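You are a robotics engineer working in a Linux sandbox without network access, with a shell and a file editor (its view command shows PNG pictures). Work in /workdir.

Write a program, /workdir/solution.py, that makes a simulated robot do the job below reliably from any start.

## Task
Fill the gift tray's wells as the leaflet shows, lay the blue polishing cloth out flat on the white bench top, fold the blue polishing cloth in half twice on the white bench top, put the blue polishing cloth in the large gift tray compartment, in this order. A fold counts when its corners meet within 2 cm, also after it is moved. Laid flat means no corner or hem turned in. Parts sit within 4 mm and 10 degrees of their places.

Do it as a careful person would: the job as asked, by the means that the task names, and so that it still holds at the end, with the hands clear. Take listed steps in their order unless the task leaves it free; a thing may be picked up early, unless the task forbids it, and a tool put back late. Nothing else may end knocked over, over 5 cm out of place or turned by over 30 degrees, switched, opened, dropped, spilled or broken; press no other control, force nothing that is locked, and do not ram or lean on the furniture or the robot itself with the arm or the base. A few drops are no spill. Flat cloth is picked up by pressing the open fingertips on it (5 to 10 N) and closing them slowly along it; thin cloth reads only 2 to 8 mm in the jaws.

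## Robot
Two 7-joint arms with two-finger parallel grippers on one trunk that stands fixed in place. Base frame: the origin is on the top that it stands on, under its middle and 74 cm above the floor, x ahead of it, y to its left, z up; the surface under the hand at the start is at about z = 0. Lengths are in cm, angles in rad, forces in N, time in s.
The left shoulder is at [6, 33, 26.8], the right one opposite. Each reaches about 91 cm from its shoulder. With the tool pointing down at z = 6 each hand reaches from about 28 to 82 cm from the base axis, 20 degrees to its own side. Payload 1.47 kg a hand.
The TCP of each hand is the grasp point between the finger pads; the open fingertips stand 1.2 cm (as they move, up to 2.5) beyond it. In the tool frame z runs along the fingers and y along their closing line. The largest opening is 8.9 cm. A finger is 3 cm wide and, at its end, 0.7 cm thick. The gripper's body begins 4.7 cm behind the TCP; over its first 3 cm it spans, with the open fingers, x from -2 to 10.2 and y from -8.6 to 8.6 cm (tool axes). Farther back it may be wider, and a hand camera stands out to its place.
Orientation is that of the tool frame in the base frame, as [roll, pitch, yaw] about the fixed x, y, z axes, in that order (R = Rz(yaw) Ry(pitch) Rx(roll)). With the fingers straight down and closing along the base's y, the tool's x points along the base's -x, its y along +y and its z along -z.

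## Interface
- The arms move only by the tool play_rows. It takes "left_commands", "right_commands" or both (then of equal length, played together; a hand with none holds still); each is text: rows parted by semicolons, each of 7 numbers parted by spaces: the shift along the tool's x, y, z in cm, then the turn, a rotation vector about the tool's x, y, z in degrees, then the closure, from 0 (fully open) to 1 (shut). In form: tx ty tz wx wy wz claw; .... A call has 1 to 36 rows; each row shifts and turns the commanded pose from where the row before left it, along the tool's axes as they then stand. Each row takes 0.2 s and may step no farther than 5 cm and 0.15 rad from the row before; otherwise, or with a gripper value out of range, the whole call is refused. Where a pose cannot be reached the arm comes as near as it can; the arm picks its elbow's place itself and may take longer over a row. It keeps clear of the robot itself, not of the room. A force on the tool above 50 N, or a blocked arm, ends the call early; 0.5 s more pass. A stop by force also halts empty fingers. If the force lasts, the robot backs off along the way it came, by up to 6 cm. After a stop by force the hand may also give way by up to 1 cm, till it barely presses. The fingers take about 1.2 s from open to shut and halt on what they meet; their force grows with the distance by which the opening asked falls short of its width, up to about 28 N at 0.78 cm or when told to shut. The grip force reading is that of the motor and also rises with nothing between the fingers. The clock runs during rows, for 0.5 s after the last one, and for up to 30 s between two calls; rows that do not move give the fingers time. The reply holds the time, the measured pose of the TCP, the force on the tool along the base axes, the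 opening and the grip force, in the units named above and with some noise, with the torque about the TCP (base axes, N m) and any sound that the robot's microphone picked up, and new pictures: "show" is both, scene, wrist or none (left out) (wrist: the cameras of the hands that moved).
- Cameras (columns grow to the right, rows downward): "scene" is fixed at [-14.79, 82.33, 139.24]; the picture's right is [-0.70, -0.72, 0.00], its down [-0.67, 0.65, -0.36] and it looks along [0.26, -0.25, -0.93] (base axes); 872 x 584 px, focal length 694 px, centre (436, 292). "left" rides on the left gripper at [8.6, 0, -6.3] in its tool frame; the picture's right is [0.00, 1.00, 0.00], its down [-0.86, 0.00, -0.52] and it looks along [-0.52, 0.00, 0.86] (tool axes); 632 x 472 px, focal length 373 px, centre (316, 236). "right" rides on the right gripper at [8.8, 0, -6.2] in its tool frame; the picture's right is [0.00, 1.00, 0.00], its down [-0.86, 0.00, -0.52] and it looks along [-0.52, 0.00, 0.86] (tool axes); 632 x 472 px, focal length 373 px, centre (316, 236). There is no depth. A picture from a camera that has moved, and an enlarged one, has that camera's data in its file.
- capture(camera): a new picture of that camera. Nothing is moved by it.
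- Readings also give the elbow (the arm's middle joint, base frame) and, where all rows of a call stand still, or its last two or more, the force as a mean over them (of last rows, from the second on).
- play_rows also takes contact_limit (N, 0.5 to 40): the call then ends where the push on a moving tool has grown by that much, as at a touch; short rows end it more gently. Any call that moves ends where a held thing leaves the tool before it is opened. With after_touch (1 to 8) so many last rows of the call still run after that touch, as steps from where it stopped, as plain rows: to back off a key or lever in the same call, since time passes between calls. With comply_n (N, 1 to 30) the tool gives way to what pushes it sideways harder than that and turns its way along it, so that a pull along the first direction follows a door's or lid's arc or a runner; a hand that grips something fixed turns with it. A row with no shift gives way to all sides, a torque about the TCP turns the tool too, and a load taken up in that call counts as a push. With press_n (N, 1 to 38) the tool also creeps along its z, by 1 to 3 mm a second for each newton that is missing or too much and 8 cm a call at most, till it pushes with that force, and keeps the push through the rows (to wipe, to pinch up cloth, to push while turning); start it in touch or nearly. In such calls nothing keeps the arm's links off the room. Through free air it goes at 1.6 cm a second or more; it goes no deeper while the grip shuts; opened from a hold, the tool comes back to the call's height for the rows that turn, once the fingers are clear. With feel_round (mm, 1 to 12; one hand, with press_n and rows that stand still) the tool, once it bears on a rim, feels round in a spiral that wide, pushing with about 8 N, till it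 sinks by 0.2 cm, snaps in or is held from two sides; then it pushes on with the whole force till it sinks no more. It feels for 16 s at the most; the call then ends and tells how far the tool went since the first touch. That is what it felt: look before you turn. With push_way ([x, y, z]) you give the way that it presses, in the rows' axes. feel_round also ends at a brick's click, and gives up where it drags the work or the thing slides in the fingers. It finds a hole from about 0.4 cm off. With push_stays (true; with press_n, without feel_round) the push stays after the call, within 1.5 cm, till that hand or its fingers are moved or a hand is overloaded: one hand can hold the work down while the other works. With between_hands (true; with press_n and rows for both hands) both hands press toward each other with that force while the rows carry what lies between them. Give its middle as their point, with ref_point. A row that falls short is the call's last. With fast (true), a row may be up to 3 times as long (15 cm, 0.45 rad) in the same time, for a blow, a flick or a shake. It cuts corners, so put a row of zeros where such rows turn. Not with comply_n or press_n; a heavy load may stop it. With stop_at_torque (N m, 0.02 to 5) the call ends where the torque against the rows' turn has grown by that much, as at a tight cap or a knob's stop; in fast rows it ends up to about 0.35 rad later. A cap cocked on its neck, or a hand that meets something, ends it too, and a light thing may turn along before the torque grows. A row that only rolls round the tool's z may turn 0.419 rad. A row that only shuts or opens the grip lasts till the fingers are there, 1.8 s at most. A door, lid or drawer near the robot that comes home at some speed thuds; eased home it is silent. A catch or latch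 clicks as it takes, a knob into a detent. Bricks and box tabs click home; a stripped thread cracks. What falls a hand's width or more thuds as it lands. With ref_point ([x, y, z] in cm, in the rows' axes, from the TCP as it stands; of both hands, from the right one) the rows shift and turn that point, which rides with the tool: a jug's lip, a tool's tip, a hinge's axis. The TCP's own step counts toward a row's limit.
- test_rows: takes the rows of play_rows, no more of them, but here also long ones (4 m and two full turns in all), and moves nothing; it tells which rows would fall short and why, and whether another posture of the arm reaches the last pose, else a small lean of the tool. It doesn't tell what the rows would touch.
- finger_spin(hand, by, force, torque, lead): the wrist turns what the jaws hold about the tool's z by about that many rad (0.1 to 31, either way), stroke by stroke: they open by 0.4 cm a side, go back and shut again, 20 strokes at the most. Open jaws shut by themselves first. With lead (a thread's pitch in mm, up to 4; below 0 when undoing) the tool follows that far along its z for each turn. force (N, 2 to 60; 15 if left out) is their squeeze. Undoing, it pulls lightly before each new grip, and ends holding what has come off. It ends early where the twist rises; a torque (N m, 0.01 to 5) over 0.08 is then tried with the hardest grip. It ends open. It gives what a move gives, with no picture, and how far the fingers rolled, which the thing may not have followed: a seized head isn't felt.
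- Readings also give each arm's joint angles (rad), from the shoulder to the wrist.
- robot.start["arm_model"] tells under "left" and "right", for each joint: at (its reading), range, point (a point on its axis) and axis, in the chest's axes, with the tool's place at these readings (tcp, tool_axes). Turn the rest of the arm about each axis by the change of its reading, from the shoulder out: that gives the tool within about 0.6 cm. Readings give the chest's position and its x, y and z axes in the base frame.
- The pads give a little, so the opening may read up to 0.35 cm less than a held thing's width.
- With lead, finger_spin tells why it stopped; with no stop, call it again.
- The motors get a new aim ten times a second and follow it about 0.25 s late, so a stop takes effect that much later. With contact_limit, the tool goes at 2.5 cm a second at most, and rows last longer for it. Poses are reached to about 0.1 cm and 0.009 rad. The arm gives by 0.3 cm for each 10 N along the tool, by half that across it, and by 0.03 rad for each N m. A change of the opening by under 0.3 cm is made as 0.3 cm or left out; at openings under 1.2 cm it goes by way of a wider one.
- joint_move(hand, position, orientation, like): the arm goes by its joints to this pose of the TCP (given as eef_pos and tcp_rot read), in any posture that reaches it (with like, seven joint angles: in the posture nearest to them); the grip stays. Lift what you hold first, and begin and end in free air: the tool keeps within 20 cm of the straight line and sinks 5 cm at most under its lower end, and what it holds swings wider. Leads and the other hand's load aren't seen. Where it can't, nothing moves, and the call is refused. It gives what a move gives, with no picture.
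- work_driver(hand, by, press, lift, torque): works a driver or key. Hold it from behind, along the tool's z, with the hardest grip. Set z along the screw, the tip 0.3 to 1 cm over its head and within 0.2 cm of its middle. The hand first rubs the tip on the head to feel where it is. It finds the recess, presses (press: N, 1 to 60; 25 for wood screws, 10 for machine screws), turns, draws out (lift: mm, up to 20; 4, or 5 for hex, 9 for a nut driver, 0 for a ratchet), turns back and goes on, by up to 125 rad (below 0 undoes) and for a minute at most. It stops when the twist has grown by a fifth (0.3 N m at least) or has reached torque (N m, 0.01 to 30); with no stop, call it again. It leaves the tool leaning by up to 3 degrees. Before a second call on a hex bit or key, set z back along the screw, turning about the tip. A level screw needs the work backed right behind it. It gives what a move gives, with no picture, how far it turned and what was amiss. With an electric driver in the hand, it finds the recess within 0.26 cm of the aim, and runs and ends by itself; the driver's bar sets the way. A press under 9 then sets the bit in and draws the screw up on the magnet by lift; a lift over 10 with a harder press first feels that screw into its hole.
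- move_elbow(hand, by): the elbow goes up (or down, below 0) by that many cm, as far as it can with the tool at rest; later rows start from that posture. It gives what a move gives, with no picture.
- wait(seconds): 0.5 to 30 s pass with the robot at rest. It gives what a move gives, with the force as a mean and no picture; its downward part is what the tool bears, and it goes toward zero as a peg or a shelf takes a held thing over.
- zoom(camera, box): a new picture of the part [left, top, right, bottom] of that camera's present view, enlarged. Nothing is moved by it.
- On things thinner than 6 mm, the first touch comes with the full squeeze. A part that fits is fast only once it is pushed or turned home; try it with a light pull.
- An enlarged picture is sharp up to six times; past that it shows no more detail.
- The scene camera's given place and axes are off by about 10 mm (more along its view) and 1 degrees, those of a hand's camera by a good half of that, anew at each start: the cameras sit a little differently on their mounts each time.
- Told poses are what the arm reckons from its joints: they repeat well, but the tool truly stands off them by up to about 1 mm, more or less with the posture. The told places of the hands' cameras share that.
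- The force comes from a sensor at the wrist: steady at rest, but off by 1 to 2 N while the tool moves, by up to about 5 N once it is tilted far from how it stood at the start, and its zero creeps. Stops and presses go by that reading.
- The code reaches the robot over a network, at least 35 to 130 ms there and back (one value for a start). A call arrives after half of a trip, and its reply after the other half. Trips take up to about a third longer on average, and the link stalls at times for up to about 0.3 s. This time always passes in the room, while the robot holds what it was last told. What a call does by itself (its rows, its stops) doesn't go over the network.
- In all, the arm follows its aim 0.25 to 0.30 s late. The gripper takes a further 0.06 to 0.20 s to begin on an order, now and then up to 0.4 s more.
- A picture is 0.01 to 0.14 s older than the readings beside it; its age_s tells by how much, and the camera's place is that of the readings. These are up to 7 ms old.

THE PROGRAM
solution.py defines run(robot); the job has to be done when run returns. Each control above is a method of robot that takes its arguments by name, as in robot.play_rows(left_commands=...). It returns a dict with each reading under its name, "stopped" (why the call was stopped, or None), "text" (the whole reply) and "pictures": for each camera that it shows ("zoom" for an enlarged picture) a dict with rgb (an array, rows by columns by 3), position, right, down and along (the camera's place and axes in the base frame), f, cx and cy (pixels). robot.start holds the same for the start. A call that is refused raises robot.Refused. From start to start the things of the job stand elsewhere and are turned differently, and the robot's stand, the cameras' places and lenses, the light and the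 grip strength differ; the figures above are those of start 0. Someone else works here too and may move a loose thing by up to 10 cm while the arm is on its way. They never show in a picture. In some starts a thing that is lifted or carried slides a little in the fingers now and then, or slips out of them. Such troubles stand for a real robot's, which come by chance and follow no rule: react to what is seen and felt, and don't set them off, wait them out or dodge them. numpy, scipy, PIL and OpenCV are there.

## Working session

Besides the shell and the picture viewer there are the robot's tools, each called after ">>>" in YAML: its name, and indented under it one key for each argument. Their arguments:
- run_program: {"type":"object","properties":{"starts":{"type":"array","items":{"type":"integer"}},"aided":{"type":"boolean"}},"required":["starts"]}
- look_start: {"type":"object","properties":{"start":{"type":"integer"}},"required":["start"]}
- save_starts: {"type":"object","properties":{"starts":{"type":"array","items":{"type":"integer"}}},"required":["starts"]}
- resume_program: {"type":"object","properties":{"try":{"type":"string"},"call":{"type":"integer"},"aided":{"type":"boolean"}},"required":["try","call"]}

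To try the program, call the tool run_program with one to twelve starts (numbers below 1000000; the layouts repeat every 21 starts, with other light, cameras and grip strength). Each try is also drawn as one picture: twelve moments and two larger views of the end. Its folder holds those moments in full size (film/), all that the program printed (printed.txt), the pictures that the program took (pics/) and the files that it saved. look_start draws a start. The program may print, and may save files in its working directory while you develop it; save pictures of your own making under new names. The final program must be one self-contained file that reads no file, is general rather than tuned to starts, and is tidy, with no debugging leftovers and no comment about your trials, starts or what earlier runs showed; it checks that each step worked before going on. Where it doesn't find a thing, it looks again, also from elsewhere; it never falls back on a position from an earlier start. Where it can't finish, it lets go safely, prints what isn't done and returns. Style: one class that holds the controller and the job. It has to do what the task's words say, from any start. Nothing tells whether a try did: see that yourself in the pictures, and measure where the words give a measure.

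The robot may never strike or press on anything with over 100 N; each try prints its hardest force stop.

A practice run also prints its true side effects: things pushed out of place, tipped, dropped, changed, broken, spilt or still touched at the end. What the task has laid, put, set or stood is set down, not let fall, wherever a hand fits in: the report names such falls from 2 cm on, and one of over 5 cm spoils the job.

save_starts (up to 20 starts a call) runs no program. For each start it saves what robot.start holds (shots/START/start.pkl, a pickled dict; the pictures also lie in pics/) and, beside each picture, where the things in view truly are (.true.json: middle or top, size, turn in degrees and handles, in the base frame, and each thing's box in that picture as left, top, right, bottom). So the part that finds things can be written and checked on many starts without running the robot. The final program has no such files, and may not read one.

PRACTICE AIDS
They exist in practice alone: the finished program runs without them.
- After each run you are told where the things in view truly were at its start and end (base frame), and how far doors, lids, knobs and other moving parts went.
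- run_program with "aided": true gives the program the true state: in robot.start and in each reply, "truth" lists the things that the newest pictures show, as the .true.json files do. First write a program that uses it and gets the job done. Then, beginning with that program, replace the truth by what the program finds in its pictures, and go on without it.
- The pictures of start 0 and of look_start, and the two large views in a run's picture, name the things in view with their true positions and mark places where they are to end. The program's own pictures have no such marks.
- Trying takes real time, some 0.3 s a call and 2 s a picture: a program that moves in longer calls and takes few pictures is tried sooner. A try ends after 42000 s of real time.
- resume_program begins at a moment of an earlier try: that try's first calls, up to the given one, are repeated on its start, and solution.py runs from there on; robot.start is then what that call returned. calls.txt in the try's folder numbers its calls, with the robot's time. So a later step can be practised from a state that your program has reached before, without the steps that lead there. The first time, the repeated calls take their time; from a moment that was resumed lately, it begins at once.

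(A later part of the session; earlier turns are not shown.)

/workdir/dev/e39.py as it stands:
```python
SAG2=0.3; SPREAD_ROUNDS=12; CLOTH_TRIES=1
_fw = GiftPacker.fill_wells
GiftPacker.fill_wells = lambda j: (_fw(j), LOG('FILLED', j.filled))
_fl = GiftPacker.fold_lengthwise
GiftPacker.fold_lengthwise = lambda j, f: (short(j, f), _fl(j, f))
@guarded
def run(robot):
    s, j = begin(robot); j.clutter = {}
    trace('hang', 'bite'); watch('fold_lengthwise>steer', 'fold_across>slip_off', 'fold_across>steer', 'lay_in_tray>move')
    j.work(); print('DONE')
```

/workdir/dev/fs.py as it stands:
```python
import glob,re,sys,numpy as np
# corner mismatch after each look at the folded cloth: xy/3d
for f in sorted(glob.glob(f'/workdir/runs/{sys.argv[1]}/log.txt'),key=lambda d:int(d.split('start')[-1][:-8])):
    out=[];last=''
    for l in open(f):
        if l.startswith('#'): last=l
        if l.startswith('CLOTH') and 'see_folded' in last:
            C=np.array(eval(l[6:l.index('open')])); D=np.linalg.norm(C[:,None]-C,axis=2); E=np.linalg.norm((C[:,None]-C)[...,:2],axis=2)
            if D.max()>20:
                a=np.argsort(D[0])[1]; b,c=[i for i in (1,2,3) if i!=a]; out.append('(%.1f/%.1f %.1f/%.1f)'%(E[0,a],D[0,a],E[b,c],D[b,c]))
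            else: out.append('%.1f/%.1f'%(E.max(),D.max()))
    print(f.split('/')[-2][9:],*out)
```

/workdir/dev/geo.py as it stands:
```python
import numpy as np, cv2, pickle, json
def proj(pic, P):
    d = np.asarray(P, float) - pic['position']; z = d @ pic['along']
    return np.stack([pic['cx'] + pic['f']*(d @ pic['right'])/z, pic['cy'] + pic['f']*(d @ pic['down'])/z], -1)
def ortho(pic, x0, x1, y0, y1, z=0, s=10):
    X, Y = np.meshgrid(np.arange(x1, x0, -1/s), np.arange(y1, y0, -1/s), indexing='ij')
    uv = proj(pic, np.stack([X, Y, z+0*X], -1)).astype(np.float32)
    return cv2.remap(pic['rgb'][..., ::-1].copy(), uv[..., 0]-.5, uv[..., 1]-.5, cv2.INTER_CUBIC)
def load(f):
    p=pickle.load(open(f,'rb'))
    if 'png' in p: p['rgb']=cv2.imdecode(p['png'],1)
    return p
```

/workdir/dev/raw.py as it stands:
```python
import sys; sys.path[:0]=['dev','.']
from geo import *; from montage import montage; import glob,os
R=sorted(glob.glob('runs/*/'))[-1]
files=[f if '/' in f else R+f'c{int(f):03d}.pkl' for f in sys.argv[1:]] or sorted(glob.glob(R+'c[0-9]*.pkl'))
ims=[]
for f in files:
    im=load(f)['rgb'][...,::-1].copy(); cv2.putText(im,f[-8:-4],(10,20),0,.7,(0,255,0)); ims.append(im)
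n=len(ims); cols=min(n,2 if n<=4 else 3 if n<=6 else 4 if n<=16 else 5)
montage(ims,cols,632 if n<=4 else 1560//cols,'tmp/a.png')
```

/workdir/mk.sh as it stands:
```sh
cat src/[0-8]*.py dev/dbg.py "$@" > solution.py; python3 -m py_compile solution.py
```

>>> resume_program:
  try: "081_start29"
  call: 260
  aided: true

```text
start 29: the program ran to its end; ended at 821 s after 146 calls; force stops 0; side effects: none; picture: runs/090_start29/film.png
truly, at the start (base frame, cm): gift tray middle [14.2, 80.5, 1.1], turned -94.0 degrees; napkin ring middle [25.6, 55.0, 1.4], turned -91.0 degrees; thimble middle [38.7, 29.5, 1.4], turned -56.0 degrees; napkin ring middle [37.0, 64.6, 1.4], turned -52.0 degrees; pill pot middle [31.5, 32.2, 1.6], turned -99.0 degrees; polish phial middle [35.2, 48.3, 2.6], turned -126.0 degrees; brooch mount middle [14.2, 96.0, 1.3], turned -99.0 degrees; blue polishing cloth middle [19.5, 44.7, 1.6], its own corners [[13.6, 49.4, 0.1], [9.6, 43.4, 1.0], [29.2, 41.0, 0.1], [22.7, 53.4, 0.1]], 26% lying open; large gift tray compartment top [7.9, 80.9, 0.4], turned -94.0 degrees
truly, at the end (base frame, cm): gift tray middle [14.2, 80.5, 1.1], turned -94.0 degrees; napkin ring middle [21.3, 86.4, 1.9], turned -105.0 degrees; thimble middle [20.8, 79.9, 1.9], turned -70.0 degrees; napkin ring middle [20.3, 73.7, 1.9], turned -67.0 degrees; pill pot middle [27.3, 85.8, 2.1], turned -130.0 degrees; polish phial middle [26.8, 79.4, 3.1], turned -126.0 degrees; brooch mount middle [26.4, 73.1, 1.8], turned -95.0 degrees; blue polishing cloth middle [6.8, 81.1, 0.8], its own corners [[14.6, 87.0, 1.1], [12.7, 86.1, 0.9], [14.0, 87.7, 1.0], [13.6, 87.3, 0.6]], 26% lying open; white bench top top [29.6, 19.2, 0.0], turned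 -90.0 degrees; large gift tray compartment top [8.0, 80.9, 0.4], turned -94.0 degrees; yellow t-shirt middle [19.9, -7.1, 3.2], its own corners (two of the hem, then the upper outer ends) [[12.0, -7.5, 0.1], [19.2, -6.7, 0.1], [24.8, -16.9, 0.1], [14.4, 0.6, 0.1]], the middle of its top edge [28.3, -9.3, 0.5], 20% lying open; leaflet middle [51.9, 72.7, 13.3], turned -87.0 degrees
DONE
```

```bash
cd /workdir && python3 dev/su.py '090_*' | cut -c1-1500; python3 dev/fs.py '090_*'; python3 dev/raw.py
```

```text
== 29 [#4 0.90 m25.1 k2.1 s1.3 b4,1,5,5] 0:2.0 0:2.5 <stopped in row 1 (left hand): the held thing left the tool; the commanded pose is now the > 0:2.8 0:3.6 <stopped in row 1 (left hand): the held thing left the tool; the commanded pose is now the > 0:2.4 [#46 1.02 m28.4 k0.8 s0.6 b4,3,6,4] FOLD
29 (0.8/1.3 2.3/2.7) (0.8/1.3 2.1/2.5) (0.7/1.2 1.8/2.4) 2.6/2.7 2.7/2.7 2.1/2.1
```

View /workdir/tmp/a.png

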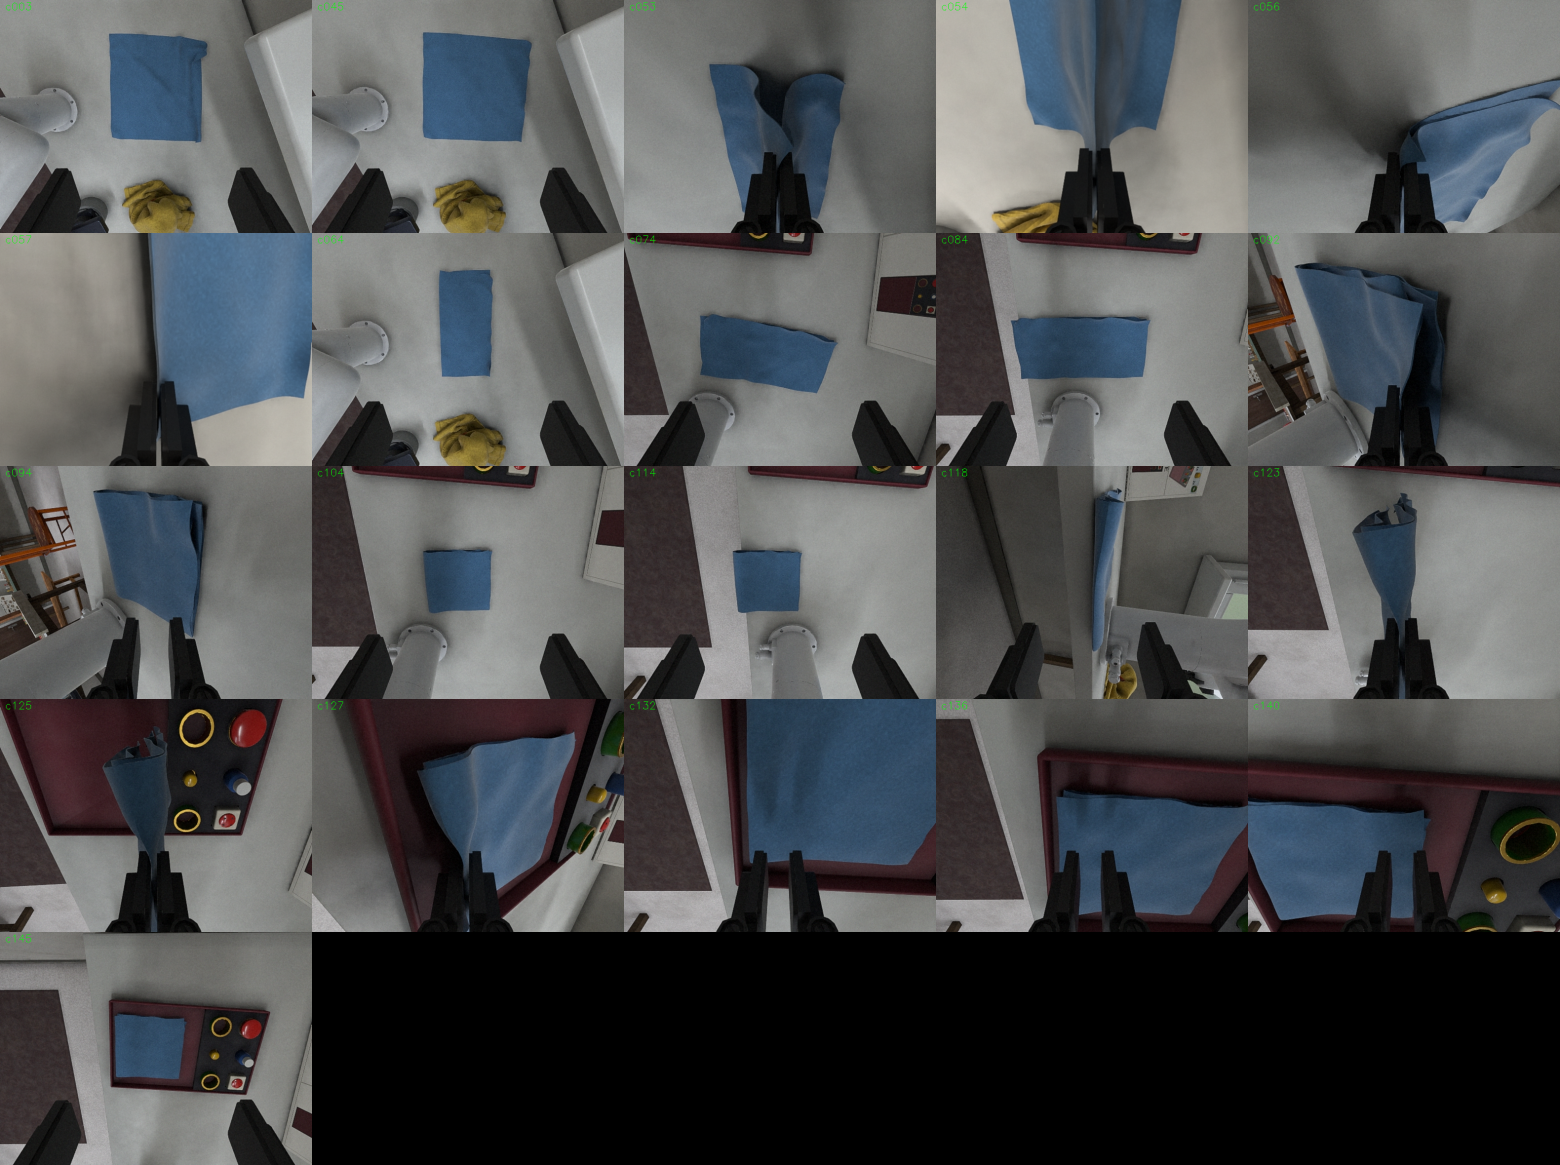

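```bash
cd /workdir && sh mk.sh dev/e39.py && cat dev/fs.py
```

```text
import glob,re,sys,numpy as np
# corner mismatch after each look at the folded cloth: xy/3d
for f in sorted(glob.glob(f'/workdir/runs/{sys.argv[1]}/log.txt'),key=lambda d:int(d.split('start')[-1][:-8])):
    out=[];last=''
    for l in open(f):
        if l.startswith('#'): last=l
        if l.startswith('CLOTH') and 'see_folded' in last:
            C=np.array(eval(l[6:l.index('open')])); D=np.linalg.norm(C[:,None]-C,axis=2); E=np.linalg.norm((C[:,None]-C)[...,:2],axis=2)
            if D.max()>20:
                a=np.argsort(D[0])[1]; b,c=[i for i in (1,2,3) if i!=a]; out.append('(%.1f/%.1f %.1f/%.1f)'%(E[0,a],D[0,a],E[b,c],D[b,c]))
            else: out.append('%.1f/%.1f'%(E.max(),D.max()))
    print(f.split('/')[-2][9:],*out)
```

>>> run_program:
  starts: [39,40,41,42,43,44,45,46,47,48,49,50]
  aided: true

```text
start 39: the program ran to its end; ended at 855 s after 438 calls; force stops 0; side effects: none; picture: runs/091_start39/film.png
truly, at the start (base frame, cm): gift tray middle [14.7, 68.6, 1.1], turned -81.0 degrees; napkin ring middle [48.5, 38.5, 1.4], turned -78.0 degrees; thimble middle [37.7, 27.0, 1.4], turned -66.0 degrees; napkin ring middle [36.2, 68.7, 1.4], turned -73.0 degrees; pill pot middle [38.9, 44.3, 1.6], turned -122.0 degrees; polish phial middle [30.5, 49.9, 2.6], turned -78.0 degrees; brooch mount middle [13.7, 90.0, 1.3], turned -102.0 degrees; blue polishing cloth middle [19.5, 44.7, 1.6], its own corners [[13.7, 49.4, 0.1], [9.6, 43.4, 1.0], [29.2, 41.0, 0.1], [22.7, 53.4, 0.1]], 26% lying open; white bench top top [29.6, 19.2, 0.0], turned -90.0 degrees; large gift tray compartment top [8.5, 67.6, 0.4], turned -81.0 degrees; yellow t-shirt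 middle [19.9, -7.1, 3.2], its own corners (two of the hem, then the upper outer ends) [[12.0, -7.5, 0.1], [19.2, -6.7, 0.1], [24.8, -16.9, 0.1], [14.4, 0.6, 0.1]], the middle of its top edge [28.3, -9.3, 0.5], 20% lying open
truly, at the end (base frame, cm): gift tray middle [14.7, 68.6, 1.1], turned -81.0 degrees; napkin ring middle [22.3, 63.5, 1.9], turned -72.0 degrees; thimble middle [21.2, 69.6, 1.9], turned -67.0 degrees; napkin ring middle [20.2, 76.0, 1.9], turned -103.0 degrees; pill pot middle [26.2, 77.0, 2.1], turned 90.0 degrees; polish phial middle [27.2, 70.6, 3.1], turned -93.0 degrees; brooch mount middle [28.2, 64.3, 1.8], turned -81.0 degrees; blue polishing cloth middle [6.9, 67.8, 0.8], its own corners [[12.5, 75.7, 1.4], [12.0, 75.5, 1.1], [11.9, 75.7, 1.6], [11.5, 74.4, 0.9]], 26% lying open; white bench top top [29.6, 19.2, 0.0], turned -90.0 degrees; large gift tray compartment top [8.5, 67.6, 0.4], turned -81.0 degrees; yellow t-shirt middle [19.9, -7.1, 3.2], its own corners (two of the hem, then the upper outer ends) [[12.0, -7.5, 0.1], [19.2, -6.7, 0.1], [24.8, -16.9, 0.1], [14.4, 0.6, 0.1]], the middle of its top edge [28.3, -9.3, 0.5], 20% lying open; leaflet middle [50.6, 73.0, 13.3], turned -89.0 degrees
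DONE

start 40: the program ran to its end; ended at 918 s after 450 calls; force stops 0; side effects: none; picture: runs/091_start40/film.png
truly, at the start (base frame, cm): gift tray middle [13.9, 77.6, 1.1], turned -82.0 degrees; napkin ring middle [33.3, 50.1, 1.4], turned -52.0 degrees; thimble middle [39.2, 33.8, 1.4], turned -88.0 degrees; napkin ring middle [39.6, 66.6, 1.4], turned -102.0 degrees; pill pot middle [33.7, 42.8, 1.6], turned -66.0 degrees; polish phial middle [32.5, 59.2, 2.6], turned -78.0 degrees; brooch mount middle [19.9, 95.6, 1.3], turned -92.0 degrees; blue polishing cloth middle [19.5, 44.7, 1.6], its own corners [[13.7, 49.4, 0.1], [9.6, 43.4, 1.0], [29.2, 41.0, 0.1], [22.7, 53.4, 0.1]], 26% lying open; white bench top top [29.6, 19.2, 0.0], turned -90.0 degrees; large gift tray compartment top [7.7, 76.7, 0.4], turned -82.0 degrees; yellow t-shirt middle [19.9, -7.1, 3.2], its own corners (two of the hem, then the upper outer ends) [[12.0, -7.5, 0.1], [19.2, -6.7, 0.1], [24.8, -16.9, 0.1], [14.4, 0.6, 0.1]], the middle of its top edge [28.3, -9.3, 0.5], 20% lying open
truly, at the end (base frame, cm): gift tray middle [13.9, 77.6, 1.1], turned -82.0 degrees; napkin ring middle [19.6, 84.9, 1.9], turned -67.0 degrees; thimble middle [20.5, 78.5, 1.9], turned -89.0 degrees; napkin ring middle [21.4, 72.2, 1.9], turned -117.0 degrees; pill pot middle [25.6, 85.7, 2.1], turned -110.0 degrees; polish phial middle [26.6, 79.5, 3.1], turned -77.0 degrees; brooch mount middle [27.4, 73.1, 1.8], turned -82.0 degrees; blue polishing cloth middle [6.1, 76.7, 0.8], its own corners [[12.7, 84.6, 1.2], [11.6, 84.4, 0.6], [11.6, 84.6, 1.3], [10.8, 82.9, 0.8]], 26% lying open; large gift tray compartment top [7.8, 76.7, 0.4], turned -82.0 degrees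; yellow t-shirt middle [19.9, -7.1, 3.2], its own corners (two of the hem, then the upper outer ends) [[12.0, -7.5, 0.1], [19.2, -6.7, 0.1], [24.8, -16.9, 0.1], [14.4, 0.6, 0.1]], the middle of its top edge [28.3, -9.3, 0.5], 20% lying open; leaflet middle [53.1, 68.0, 13.3], turned -90.0 degrees
DONE

start 41: the program ran to its end; ended at 841 s after 425 calls; force stops 0; side effects: none; picture: runs/091_start41/film.png
truly, at the start (base frame, cm): gift tray middle [17.0, 71.0, 1.1], turned -91.0 degrees; napkin ring middle [44.6, 38.6, 1.4], turned -110.0 degrees; thimble middle [30.4, 31.5, 1.4], turned -62.0 degrees; napkin ring middle [38.3, 68.0, 1.4], turned -80.0 degrees; pill pot middle [34.0, 41.2, 1.6], turned -107.0 degrees; polish phial middle [31.7, 53.7, 2.6], turned -107.0 degrees; brooch mount middle [21.5, 89.5, 1.3], turned -82.0 degrees; blue polishing cloth middle [19.5, 44.7, 1.6], its own corners [[13.7, 49.4, 0.1], [9.6, 43.4, 1.0], [29.2, 41.0, 0.1], [22.7, 53.4, 0.1]], 26% lying open; white bench top top [29.6, 19.2, 0.0], turned -90.0 degrees; large gift tray compartment top [10.8, 71.0, 0.4], turned -91.0 degrees; yellow t-shirt middle [19.9, -7.1, 3.2], its own corners (two of the hem, then the upper outer ends) [[12.0, -7.5, 0.1], [19.2, -6.7, 0.1], [24.8, -16.9, 0.1], [14.4, 0.6, 0.1]], the middle of its top edge [28.3, -9.3, 0.5], 20% lying open
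truly, at the end (base frame, cm): gift tray middle [17.1, 70.9, 1.1], turned -91.0 degrees; napkin ring middle [23.7, 64.4, 1.9], turned -124.0 degrees; thimble middle [23.7, 70.8, 1.9], turned -62.0 degrees; napkin ring middle [23.8, 77.3, 1.9], turned -154.0 degrees; pill pot middle [29.9, 77.1, 2.1], turned 148.0 degrees; polish phial middle [29.8, 70.7, 3.1], turned -107.0 degrees; brooch mount middle [29.7, 64.3, 1.8], turned -91.0 degrees; blue polishing cloth middle [9.1, 71.2, 0.8], its own corners [[16.8, 77.8, 1.0], [16.7, 77.1, 0.9], [16.0, 77.3, 0.7], [13.9, 79.0, 0.6]], 27% lying open; white bench top top [29.6, 19.2, 0.0], turned -90.0 degrees; large gift tray compartment top [10.8, 71.0, 0.4], turned -91.0 degrees; yellow t-shirt middle [19.9, -7.1, 3.2], its own corners (two of the hem, then the upper outer ends) [[12.0, -7.5, 0.1], [19.2, -6.7, 0.1], [24.8, -16.9, 0.1], [14.4, 0.6, 0.1]], the middle of its top edge [28.3, -9.3, 0.5], 20% lying open; leaflet middle [52.1, 75.0, 13.3], turned -89.0 degrees
DONE

start 42: the program ran to its end; ended at 1330 s after 556 calls; force stops 0; side effects: none; picture: runs/091_start42/film.png
truly, at the start (base frame, cm): gift tray middle [23.0, 80.3, 1.1], turned -88.0 degrees; napkin ring middle [45.8, 43.6, 1.4], turned -110.0 degrees; thimble middle [36.8, 26.2, 1.4], turned -66.0 degrees; napkin ring middle [30.0, 62.7, 1.4], turned -126.0 degrees; pill pot middle [29.4, 32.3, 1.6], turned -116.0 degrees; polish phial middle [34.5, 46.4, 2.6], turned -54.0 degrees; brooch mount middle [10.3, 95.4, 1.3], turned -62.0 degrees; blue polishing cloth middle [19.5, 44.7, 1.6], its own corners [[13.6, 49.4, 0.1], [9.6, 43.4, 1.0], [29.2, 41.0, 0.1], [22.7, 53.4, 0.1]], 26% lying open; white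 bench top top [29.6, 19.2, 0.0], turned -90.0 degrees; large gift tray compartment top [16.8, 80.1, 0.4], turned -88.0 degrees; yellow t-shirt middle [19.9, -7.1, 3.2], its own corners (two of the hem, then the upper outer ends) [[12.0, -7.5, 0.1], [19.2, -6.7, 0.1], [24.8, -16.9, 0.1], [14.4, 0.6, 0.1]], the middle of its top edge [28.3, -9.3, 0.5], 20% lying open
truly, at the end (base frame, cm): gift tray middle [23.1, 80.4, 1.1], turned -88.0 degrees; napkin ring middle [29.9, 74.2, 1.9], turned -110.0 degrees; thimble middle [29.7, 80.6, 1.9], turned -66.0 degrees; napkin ring middle [29.4, 87.0, 1.9], turned -141.0 degrees; pill pot middle [35.6, 87.2, 2.1], turned -116.0 degrees; polish phial middle [35.9, 80.8, 3.1], turned -54.0 degrees; brooch mount middle [36.0, 74.4, 1.8], turned -88.0 degrees; blue polishing cloth middle [15.7, 80.2, 0.8], its own corners [[22.6, 86.9, 1.2], [22.3, 86.9, 1.0], [21.9, 87.5, 1.7], [21.0, 86.1, 1.2]], 26% lying open; large gift tray compartment top [16.9, 80.2, 0.4], turned -88.0 degrees; yellow t-shirt middle [19.9, -7.1, 3.2], its own corners (two of the hem, then the upper outer ends) [[12.0, -7.5, 0.1], [19.2, -6.7, 0.1], [24.8, -16.9, 0.1], [14.4, 0.6, 0.1]], the middle of its top edge [28.3, -9.3, 0.5], 20% lying open; leaflet middle [52.0, 72.1, 13.3], turned -88.0 degrees
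DONE

start 43: the program ran to its end; ended at 1162 s after 539 calls; force stops 0; side effects: none; picture: runs/091_start43/film.png
truly, at the start (base frame, cm): gift tray middle [14.2, 76.0, 1.1], turned -89.0 degrees; napkin ring middle [31.1, 48.4, 1.4], turned -72.0 degrees; thimble middle [28.2, 27.5, 1.4], turned -91.0 degrees; napkin ring middle [27.9, 58.0, 1.4], turned -84.0 degrees; pill pot middle [35.2, 41.5, 1.6], turned -100.0 degrees; polish phial middle [37.7, 49.7, 2.6], turned -80.0 degrees; brooch mount middle [17.9, 93.6, 1.3], turned -98.0 degrees; blue polishing cloth middle [19.5, 44.7, 1.6], its own corners [[13.6, 49.4, 0.1], [9.6, 43.4, 1.0], [29.2, 41.0, 0.1], [22.7, 53.4, 0.1]], 26% lying open; white bench top top [29.6, 19.2, 0.0], turned -90.0 degrees; large gift tray compartment top [8.0, 75.9, 0.4], turned -89.0 degrees; yellow t-shirt middle [19.9, -7.1, 3.2], its own corners (two of the hem, then the upper outer ends) [[12.0, -7.5, 0.1], [19.2, -6.7, 0.1], [24.8, -16.9, 0.1], [14.4, 0.6, 0.1]], the middle of its top edge [28.3, -9.3, 0.5], 20% lying open
truly, at the end (base frame, cm): gift tray middle [14.3, 76.0, 1.1], turned -89.0 degrees; napkin ring middle [20.7, 82.5, 1.9], turned -73.0 degrees; thimble middle [20.8, 76.1, 1.9], turned -31.0 degrees; napkin ring middle [21.0, 69.6, 1.9], turned -99.0 degrees; pill pot middle [27.0, 82.5, 2.1], turned 169.0 degrees; polish phial middle [27.0, 76.2, 3.1], turned -81.0 degrees; brooch mount middle [27.0, 69.7, 1.8], turned -89.0 degrees; blue polishing cloth middle [6.6, 76.1, 0.9], its own corners [[13.5, 83.3, 1.0], [12.4, 82.5, 0.6], [13.4, 83.0, 0.6], [13.4, 83.1, 0.9]], 25% lying open; large gift tray compartment top [8.0, 75.9, 0.4], turned -89.0 degrees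; yellow t-shirt middle [19.9, -7.1, 3.2], its own corners (two of the hem, then the upper outer ends) [[12.0, -7.5, 0.1], [19.2, -6.7, 0.1], [24.8, -16.9, 0.1], [14.4, 0.6, 0.1]], the middle of its top edge [28.3, -9.3, 0.5], 20% lying open; leaflet middle [52.2, 75.8, 13.3], turned -93.0 degrees
DONE

start 44: the program ran to its end; ended at 986 s after 477 calls; force stops 0; side effects: none; picture: runs/091_start44/film.png
truly, at the start (base frame, cm): gift tray middle [16.7, 78.7, 1.1], turned -90.0 degrees; napkin ring middle [36.5, 51.2, 1.4], turned -115.0 degrees; thimble middle [41.9, 33.0, 1.4], turned -81.0 degrees; napkin ring middle [31.8, 61.0, 1.4], turned -109.0 degrees; pill pot middle [33.7, 41.7, 1.6], turned -77.0 degrees; polish phial middle [24.8, 63.9, 2.6], turned -66.0 degrees; brooch mount middle [17.0, 93.6, 1.3], turned -89.0 degrees; blue polishing cloth middle [19.5, 44.7, 1.6], its own corners [[13.6, 49.4, 0.1], [9.6, 43.4, 1.0], [29.2, 41.0, 0.1], [22.7, 53.4, 0.1]], 26% lying open; white bench top top [29.6, 19.2, 0.0], turned -90.0 degrees; large gift tray compartment top [10.5, 78.7, 0.4], turned -90.0 degrees; yellow t-shirt middle [19.9, -7.1, 3.2], its own corners (two of the hem, then the upper outer ends) [[12.0, -7.5, 0.1], [19.2, -6.7, 0.1], [24.8, -16.9, 0.1], [14.4, 0.6, 0.1]], the middle of its top edge [28.3, -9.3, 0.5], 20% lying open
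truly, at the end (base frame, cm): gift tray middle [16.7, 78.7, 1.1], turned -90.0 degrees; napkin ring middle [23.3, 72.3, 1.9], turned -146.0 degrees; thimble middle [23.3, 78.7, 1.9], turned -96.0 degrees; napkin ring middle [23.4, 85.1, 1.9], turned -124.0 degrees; pill pot middle [29.4, 85.1, 2.1], turned -147.0 degrees; polish phial middle [29.4, 78.6, 3.1], turned -66.0 degrees; brooch mount middle [29.4, 72.2, 1.8], turned -91.0 degrees; blue polishing cloth middle [9.1, 79.0, 0.9], its own corners [[16.6, 85.7, 0.7], [14.5, 84.3, 0.6], [16.3, 85.6, 1.3], [16.0, 84.4, 1.3]], 27% lying open; white bench top top [29.6, 19.2, 0.0], turned -90.0 degrees; large gift tray compartment top [10.5, 78.7, 0.4], turned -90.0 degrees; yellow t-shirt middle [19.9, -7.1, 3.2], its own corners (two of the hem, then the upper outer ends) [[12.0, -7.5, 0.1], [19.2, -6.7, 0.1], [24.8, -16.9, 0.1], [14.4, 0.6, 0.1]], the middle of its top edge [28.3, -9.3, 0.5], 20% lying open; leaflet middle [51.7, 72.5, 13.3], turned -93.0 degrees
DONE

start 45: the program ran to its end; ended at 960 s after 429 calls; force stops 0; side effects: polishing cloth is still touched; picture: runs/091_start45/film.png
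truly, at the start (base frame, cm): gift tray middle [24.7, 80.4, 1.1], turned -92.0 degrees; napkin ring middle [38.4, 51.7, 1.4], turned -97.0 degrees; thimble middle [38.3, 28.3, 1.4], turned -91.0 degrees; napkin ring middle [34.8, 64.1, 1.4], turned -72.0 degrees; pill pot middle [27.7, 32.4, 1.6], turned -110.0 degrees; polish phial middle [28.1, 52.6, 2.6], turned -91.0 degrees; brooch mount middle [4.1, 95.1, 1.3], turned -110.0 degrees; blue polishing cloth middle [19.5, 44.7, 1.6], its own corners [[13.7, 49.4, 0.1], [9.6, 43.4, 1.0], [29.2, 41.0, 0.1], [22.7, 53.4, 0.1]], 26% lying open; white bench top top [29.6, 19.2, 0.0], turned -90.0 degrees; large gift tray compartment top [18.5, 80.6, 0.4], turned -92.0 degrees; yellow t-shirt middle [19.9, -7.1, 3.2], its own corners (two of the hem, then the upper outer ends) [[12.0, -7.5, 0.1], [19.2, -6.7, 0.1], [24.8, -16.9, 0.1], [14.4, 0.6, 0.1]], the middle of its top edge [28.3, -9.3, 0.5], 20% lying open
truly, at the end (base frame, cm): gift tray middle [24.7, 80.4, 1.1], turned -92.0 degrees; napkin ring middle [31.5, 86.6, 1.9], turned -86.0 degrees; blue polishing cloth middle [39.6, 22.3, 0.8], its own corners [[32.3, 24.6, 0.1], [40.2, 13.1, 0.5], [52.8, 30.3, 0.7], [28.5, 33.9, 0.2]], 48% lying open; white bench top top [29.6, 19.2, 0.0], turned -90.0 degrees; large gift tray compartment top [18.5, 80.6, 0.4], turned -92.0 degrees; yellow t-shirt middle [19.9, -7.1, 3.2], its own corners (two of the hem, then the upper outer ends) [[12.0, -7.5, 0.1], [19.2, -6.7, 0.1], [24.8, -16.9, 0.1], [14.4, 0.6, 0.1]], the middle of its top edge [28.3, -9.3, 0.5], 20% lying open; leaflet middle [53.0, 70.0, 13.3], turned -90.0 degrees
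FAIL RuntimeError('no clear way for the left hand')

start 46: the program ran to its end; ended at 1009 s after 483 calls; force stops 0; side effects: none; picture: runs/091_start46/film.png
truly, at the start (base frame, cm): gift tray middle [17.0, 79.8, 1.1], turned -86.0 degrees; napkin ring middle [31.5, 54.1, 1.4], turned -62.0 degrees; thimble middle [26.7, 22.9, 1.4], turned -83.0 degrees; napkin ring middle [27.5, 64.3, 1.4], turned -63.0 degrees; pill pot middle [44.6, 34.2, 1.6], turned -109.0 degrees; polish phial middle [37.7, 55.9, 2.6], turned -105.0 degrees; brooch mount middle [9.8, 95.5, 1.3], turned -82.0 degrees; blue polishing cloth middle [19.5, 44.7, 1.6], its own corners [[13.6, 49.4, 0.1], [9.6, 43.4, 1.0], [29.2, 41.0, 0.1], [22.7, 53.4, 0.1]], 26% lying open; white bench top top [29.6, 19.2, 0.0], turned -90.0 degrees; large gift tray compartment top [10.7, 79.3, 0.4], turned -86.0 degrees; yellow t-shirt middle [19.9, -7.1, 3.2], its own corners (two of the hem, then the upper outer ends) [[12.0, -7.5, 0.1], [19.2, -6.7, 0.1], [24.8, -16.9, 0.1], [14.4, 0.6, 0.1]], the middle of its top edge [28.3, -9.3, 0.5], 20% lying open
truly, at the end (base frame, cm): gift tray middle [17.0, 79.7, 1.1], turned -86.0 degrees; napkin ring middle [24.1, 73.8, 1.9], turned -77.0 degrees; thimble middle [23.5, 80.1, 1.9], turned 7.0 degrees; napkin ring middle [23.1, 86.6, 1.9], turned -78.0 degrees; pill pot middle [29.1, 87.0, 2.1], turned -168.0 degrees; polish phial middle [29.6, 80.7, 3.1], turned -105.0 degrees; brooch mount middle [30.1, 74.3, 1.8], turned -86.0 degrees; blue polishing cloth middle [9.5, 79.4, 0.8], its own corners [[16.5, 86.6, 0.7], [15.1, 86.4, 0.6], [15.6, 86.7, 1.1], [16.2, 86.2, 1.2]], 26% lying open; white bench top top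 [29.6, 19.2, 0.0], turned -90.0 degrees; large gift tray compartment top [10.7, 79.3, 0.4], turned -86.0 degrees; yellow t-shirt middle [19.9, -7.1, 3.2], its own corners (two of the hem, then the upper outer ends) [[12.0, -7.5, 0.1], [19.2, -6.7, 0.1], [24.8, -16.9, 0.1], [14.4, 0.6, 0.1]], the middle of its top edge [28.3, -9.3, 0.5], 20% lying open; leaflet middle [52.6, 62.2, 13.3], turned -88.0 degrees
DONE

start 47: the program ran to its end; ended at 867 s after 420 calls; force stops 0; side effects: none; picture: runs/091_start47/film.png
truly, at the start (base frame, cm): gift tray middle [13.5, 73.7, 1.1], turned -96.0 degrees; napkin ring middle [33.0, 42.6, 1.4], turned -74.0 degrees; thimble middle [39.7, 36.6, 1.4], turned -113.0 degrees; napkin ring middle [36.8, 64.6, 1.4], turned -93.0 degrees; pill pot middle [42.6, 31.7, 1.6], turned -91.0 degrees; polish phial middle [36.3, 50.4, 2.6], turned -119.0 degrees; brooch mount middle [20.8, 93.0, 1.3], turned -80.0 degrees; blue polishing cloth middle [19.5, 44.7, 1.6], its own corners [[13.6, 49.4, 0.1], [9.6, 43.4, 1.0], [29.2, 41.0, 0.1], [22.7, 53.4, 0.1]], 26% lying open; white bench top top [29.6, 19.2, 0.0], turned -90.0 degrees; large gift tray compartment top [7.3, 74.4, 0.4], turned -96.0 degrees; yellow t-shirt middle [19.9, -7.1, 3.2], its own corners (two of the hem, then the upper outer ends) [[12.0, -7.5, 0.1], [19.2, -6.7, 0.1], [24.8, -16.9, 0.1], [14.4, 0.6, 0.1]], the middle of its top edge [28.3, -9.3, 0.5], 20% lying open
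truly, at the end (base frame, cm): gift tray middle [13.6, 73.7, 1.1], turned -96.0 degrees; napkin ring middle [20.9, 79.4, 1.9], turned -72.0 degrees; thimble middle [20.1, 72.9, 1.9], turned -127.0 degrees; napkin ring middle [19.4, 66.6, 1.9], turned -122.0 degrees; pill pot middle [26.8, 78.7, 2.1], turned 134.0 degrees; polish phial middle [26.2, 72.4, 3.1], turned -119.0 degrees; brooch mount middle [25.5, 66.0, 1.8], turned -96.0 degrees; blue polishing cloth middle [5.8, 74.8, 0.8], its own corners [[13.6, 81.0, 1.1], [11.8, 79.6, 1.0], [10.8, 80.6, 0.6], [12.9, 80.1, 1.5]], 26% lying open; white bench top top [29.6, 19.2, 0.0], turned -90.0 degrees; large gift tray compartment top [7.4, 74.4, 0.4], turned -96.0 degrees; yellow t-shirt middle [19.9, -7.1, 3.2], its own corners (two of the hem, then the upper outer ends) [[12.0, -7.5, 0.1], [19.2, -6.7, 0.1], [24.8, -16.9, 0.1], [14.4, 0.6, 0.1]], the middle of its top edge [28.3, -9.3, 0.5], 20% lying open; leaflet middle [50.5, 73.5, 13.3], turned -90.0 degrees
DONE

start 48: the program ran to its end; ended at 630 s after 323 calls; force stops 0; side effects: polishing cloth is still touched; picture: runs/091_start48/film.png
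truly, at the start (base frame, cm): gift tray middle [14.4, 67.2, 1.1], turned -78.0 degrees; napkin ring middle [37.0, 52.8, 1.4], turned -93.0 degrees; thimble middle [31.0, 26.9, 1.4], turned -69.0 degrees; napkin ring middle [36.8, 63.3, 1.4], turned -87.0 degrees; pill pot middle [43.8, 41.3, 1.6], turned -58.0 degrees; polish phial middle [31.4, 50.9, 2.6], turned -102.0 degrees; brooch mount middle [2.7, 91.4, 1.3], turned -71.0 degrees; blue polishing cloth middle [19.5, 44.7, 1.6], its own corners [[13.6, 49.4, 0.1], [9.6, 43.4, 1.0], [29.2, 41.0, 0.1], [22.7, 53.4, 0.1]], 26% lying open; white bench top top [29.6, 19.2, 0.0], turned -90.0 degrees; large gift tray compartment top [8.3, 65.9, 0.4], turned -78.0 degrees; yellow t-shirt middle [19.9, -7.1, 3.2], its own corners (two of the hem, then the upper outer ends) [[12.0, -7.5, 0.1], [19.2, -6.7, 0.1], [24.8, -16.9, 0.1], [14.4, 0.6, 0.1]], the middle of its top edge [28.3, -9.3, 0.5], 20% lying open
truly, at the end (base frame, cm): gift tray middle [14.5, 67.3, 1.1], turned -78.0 degrees; napkin ring middle [19.6, 74.9, 1.9], turned -108.0 degrees; thimble middle [20.8, 68.6, 1.9], turned -70.0 degrees; napkin ring middle [22.1, 62.3, 1.9], turned -99.0 degrees; pill pot middle [25.6, 76.1, 2.1], turned 151.0 degrees; polish phial middle [26.9, 70.0, 3.1], turned -102.0 degrees; brooch mount middle [28.2, 63.6, 1.8], turned -78.0 degrees; blue polishing cloth middle [0.0, 46.9, 0.3], its own corners [[6.8, 53.4, 0.1], [6.6, 53.6, 0.6], [7.2, 53.4, 0.2], [6.6, 53.8, 0.4]], 26% lying open; white bench top top [29.6, 19.2, 0.0], turned -90.0 degrees; large gift tray compartment top [8.3, 66.0, 0.4], turned -78.0 degrees; yellow t-shirt middle [19.9, -7.1, 3.2], its own corners (two of the hem, then the upper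 outer ends) [[12.0, -7.5, 0.1], [19.2, -6.7, 0.1], [24.8, -16.9, 0.1], [14.4, 0.6, 0.1]], the middle of its top edge [28.3, -9.3, 0.5], 20% lying open; leaflet middle [51.3, 68.9, 13.3], turned -90.0 degrees
FAIL RuntimeError("the cloth isn't folded neatly")

start 49: the program ran to its end; ended at 1215 s after 542 calls; force stops 0; side effects: none; picture: runs/091_start49/film.png
truly, at the start (base frame, cm): gift tray middle [20.7, 79.8, 1.1], turned -89.0 degrees; napkin ring middle [35.0, 50.8, 1.4], turned -63.0 degrees; thimble middle [33.5, 27.1, 1.4], turned -67.0 degrees; napkin ring middle [31.0, 58.5, 1.4], turned -74.0 degrees; pill pot middle [44.1, 35.2, 1.6], turned -70.0 degrees; polish phial middle [38.5, 60.0, 2.6], turned -85.0 degrees; brooch mount middle [5.2, 96.3, 1.3], turned -58.0 degrees; blue polishing cloth middle [19.5, 44.7, 1.6], its own corners [[13.6, 49.4, 0.1], [9.6, 43.4, 1.0], [29.2, 41.0, 0.1], [22.7, 53.4, 0.1]], 26% lying open; white bench top top [29.6, 19.2, 0.0], turned -90.0 degrees; large gift tray compartment top [14.4, 79.7, 0.4], turned -89.0 degrees; yellow t-shirt middle [19.9, -7.1, 3.2], its own corners (two of the hem, then the upper outer ends) [[12.0, -7.5, 0.1], [19.2, -6.7, 0.1], [24.8, -16.9, 0.1], [14.4, 0.6, 0.1]], the middle of its top edge [28.3, -9.3, 0.5], 20% lying open
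truly, at the end (base frame, cm): gift tray middle [20.7, 79.7, 1.1], turned -89.0 degrees; napkin ring middle [27.4, 73.5, 1.9], turned -88.0 degrees; brooch mount middle [33.5, 73.6, 1.8], turned -89.0 degrees; blue polishing cloth middle [20.1, 47.5, 0.5], its own corners [[35.5, 47.0, 1.2], [35.4, 46.7, 0.3], [8.8, 58.4, 0.1], [11.6, 55.4, 0.1]], 47% lying open; white bench top top [29.6, 19.2, 0.0], turned -90.0 degrees; yellow t-shirt middle [19.9, -7.1, 3.2], its own corners (two of the hem, then the upper outer ends) [[12.0, -7.5, 0.1], [19.2, -6.7, 0.1], [24.8, -16.9, 0.1], [14.4, 0.6, 0.1]], the middle of its top edge [28.3, -9.3, 0.5], 20% lying open; leaflet middle [52.7, 68.7, 13.3], turned -90.0 degrees
FAIL RuntimeError("the cloth isn't folded neatly")

start 50: the program ran to its end; ended at 1116 s after 528 calls; force stops 0; side effects: none; picture: runs/091_start50/film.png
truly, at the start (base frame, cm): gift tray middle [14.2, 80.4, 1.1], turned -94.0 degrees; napkin ring middle [25.6, 55.0, 1.4], turned -91.0 degrees; thimble middle [38.7, 29.5, 1.4], turned -56.0 degrees; napkin ring middle [37.0, 64.5, 1.4], turned -52.0 degrees; pill pot middle [31.5, 32.2, 1.6], turned -99.0 degrees; polish phial middle [35.2, 48.3, 2.6], turned -126.0 degrees; brooch mount middle [14.2, 96.0, 1.3], turned -99.0 degrees; blue polishing cloth middle [19.5, 44.7, 1.6], its own corners [[13.7, 49.4, 0.1], [9.6, 43.4, 1.0], [29.2, 41.0, 0.1], [22.7, 53.4, 0.1]], 26% lying open; white bench top top [29.6, 19.2, 0.0], turned -90.0 degrees; large gift tray compartment top [8.0, 80.9, 0.4], turned -94.0 degrees; yellow t-shirt middle [19.9, -7.1, 3.2], its own corners (two of the hem, then the upper outer ends) [[12.0, -7.5, 0.1], [19.2, -6.7, 0.1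], [24.8, -16.9, 0.1], [14.4, 0.6, 0.1]], the middle of its top edge [28.3, -9.3, 0.5], 20% lying open
truly, at the end (base frame, cm): gift tray middle [14.3, 80.4, 1.1], turned -94.0 degrees; napkin ring middle [20.3, 73.5, 1.9], turned -135.0 degrees; thimble middle [20.9, 79.9, 1.9], turned -70.0 degrees; napkin ring middle [21.4, 86.3, 1.9], turned -82.0 degrees; pill pot middle [27.4, 85.8, 2.1], turned 126.0 degrees; polish phial middle [26.9, 79.5, 3.1], turned -126.0 degrees; brooch mount middle [26.5, 73.0, 1.8], turned -95.0 degrees; blue polishing cloth middle [6.6, 81.2, 1.0], its own corners [[14.5, 86.8, 1.3], [14.3, 87.2, 1.3], [14.0, 87.3, 0.9], [13.9, 86.6, 1.2]], 26% lying open; large gift tray compartment top [8.0, 80.9, 0.4], turned -94.0 degrees; yellow t-shirt middle [19.9, -7.1, 3.2], its own corners (two of the hem, then the upper outer ends) [[12.0, -7.5, 0.1], [19.2, -6.7, 0.1], [24.8, -16.9, 0.1], [14.4, 0.6, 0.1]], the middle of its top edge [28.3, -9.3, 0.5], 20% lying open; leaflet middle [51.9, 72.7, 13.3], turned -87.0 degrees
DONE
```

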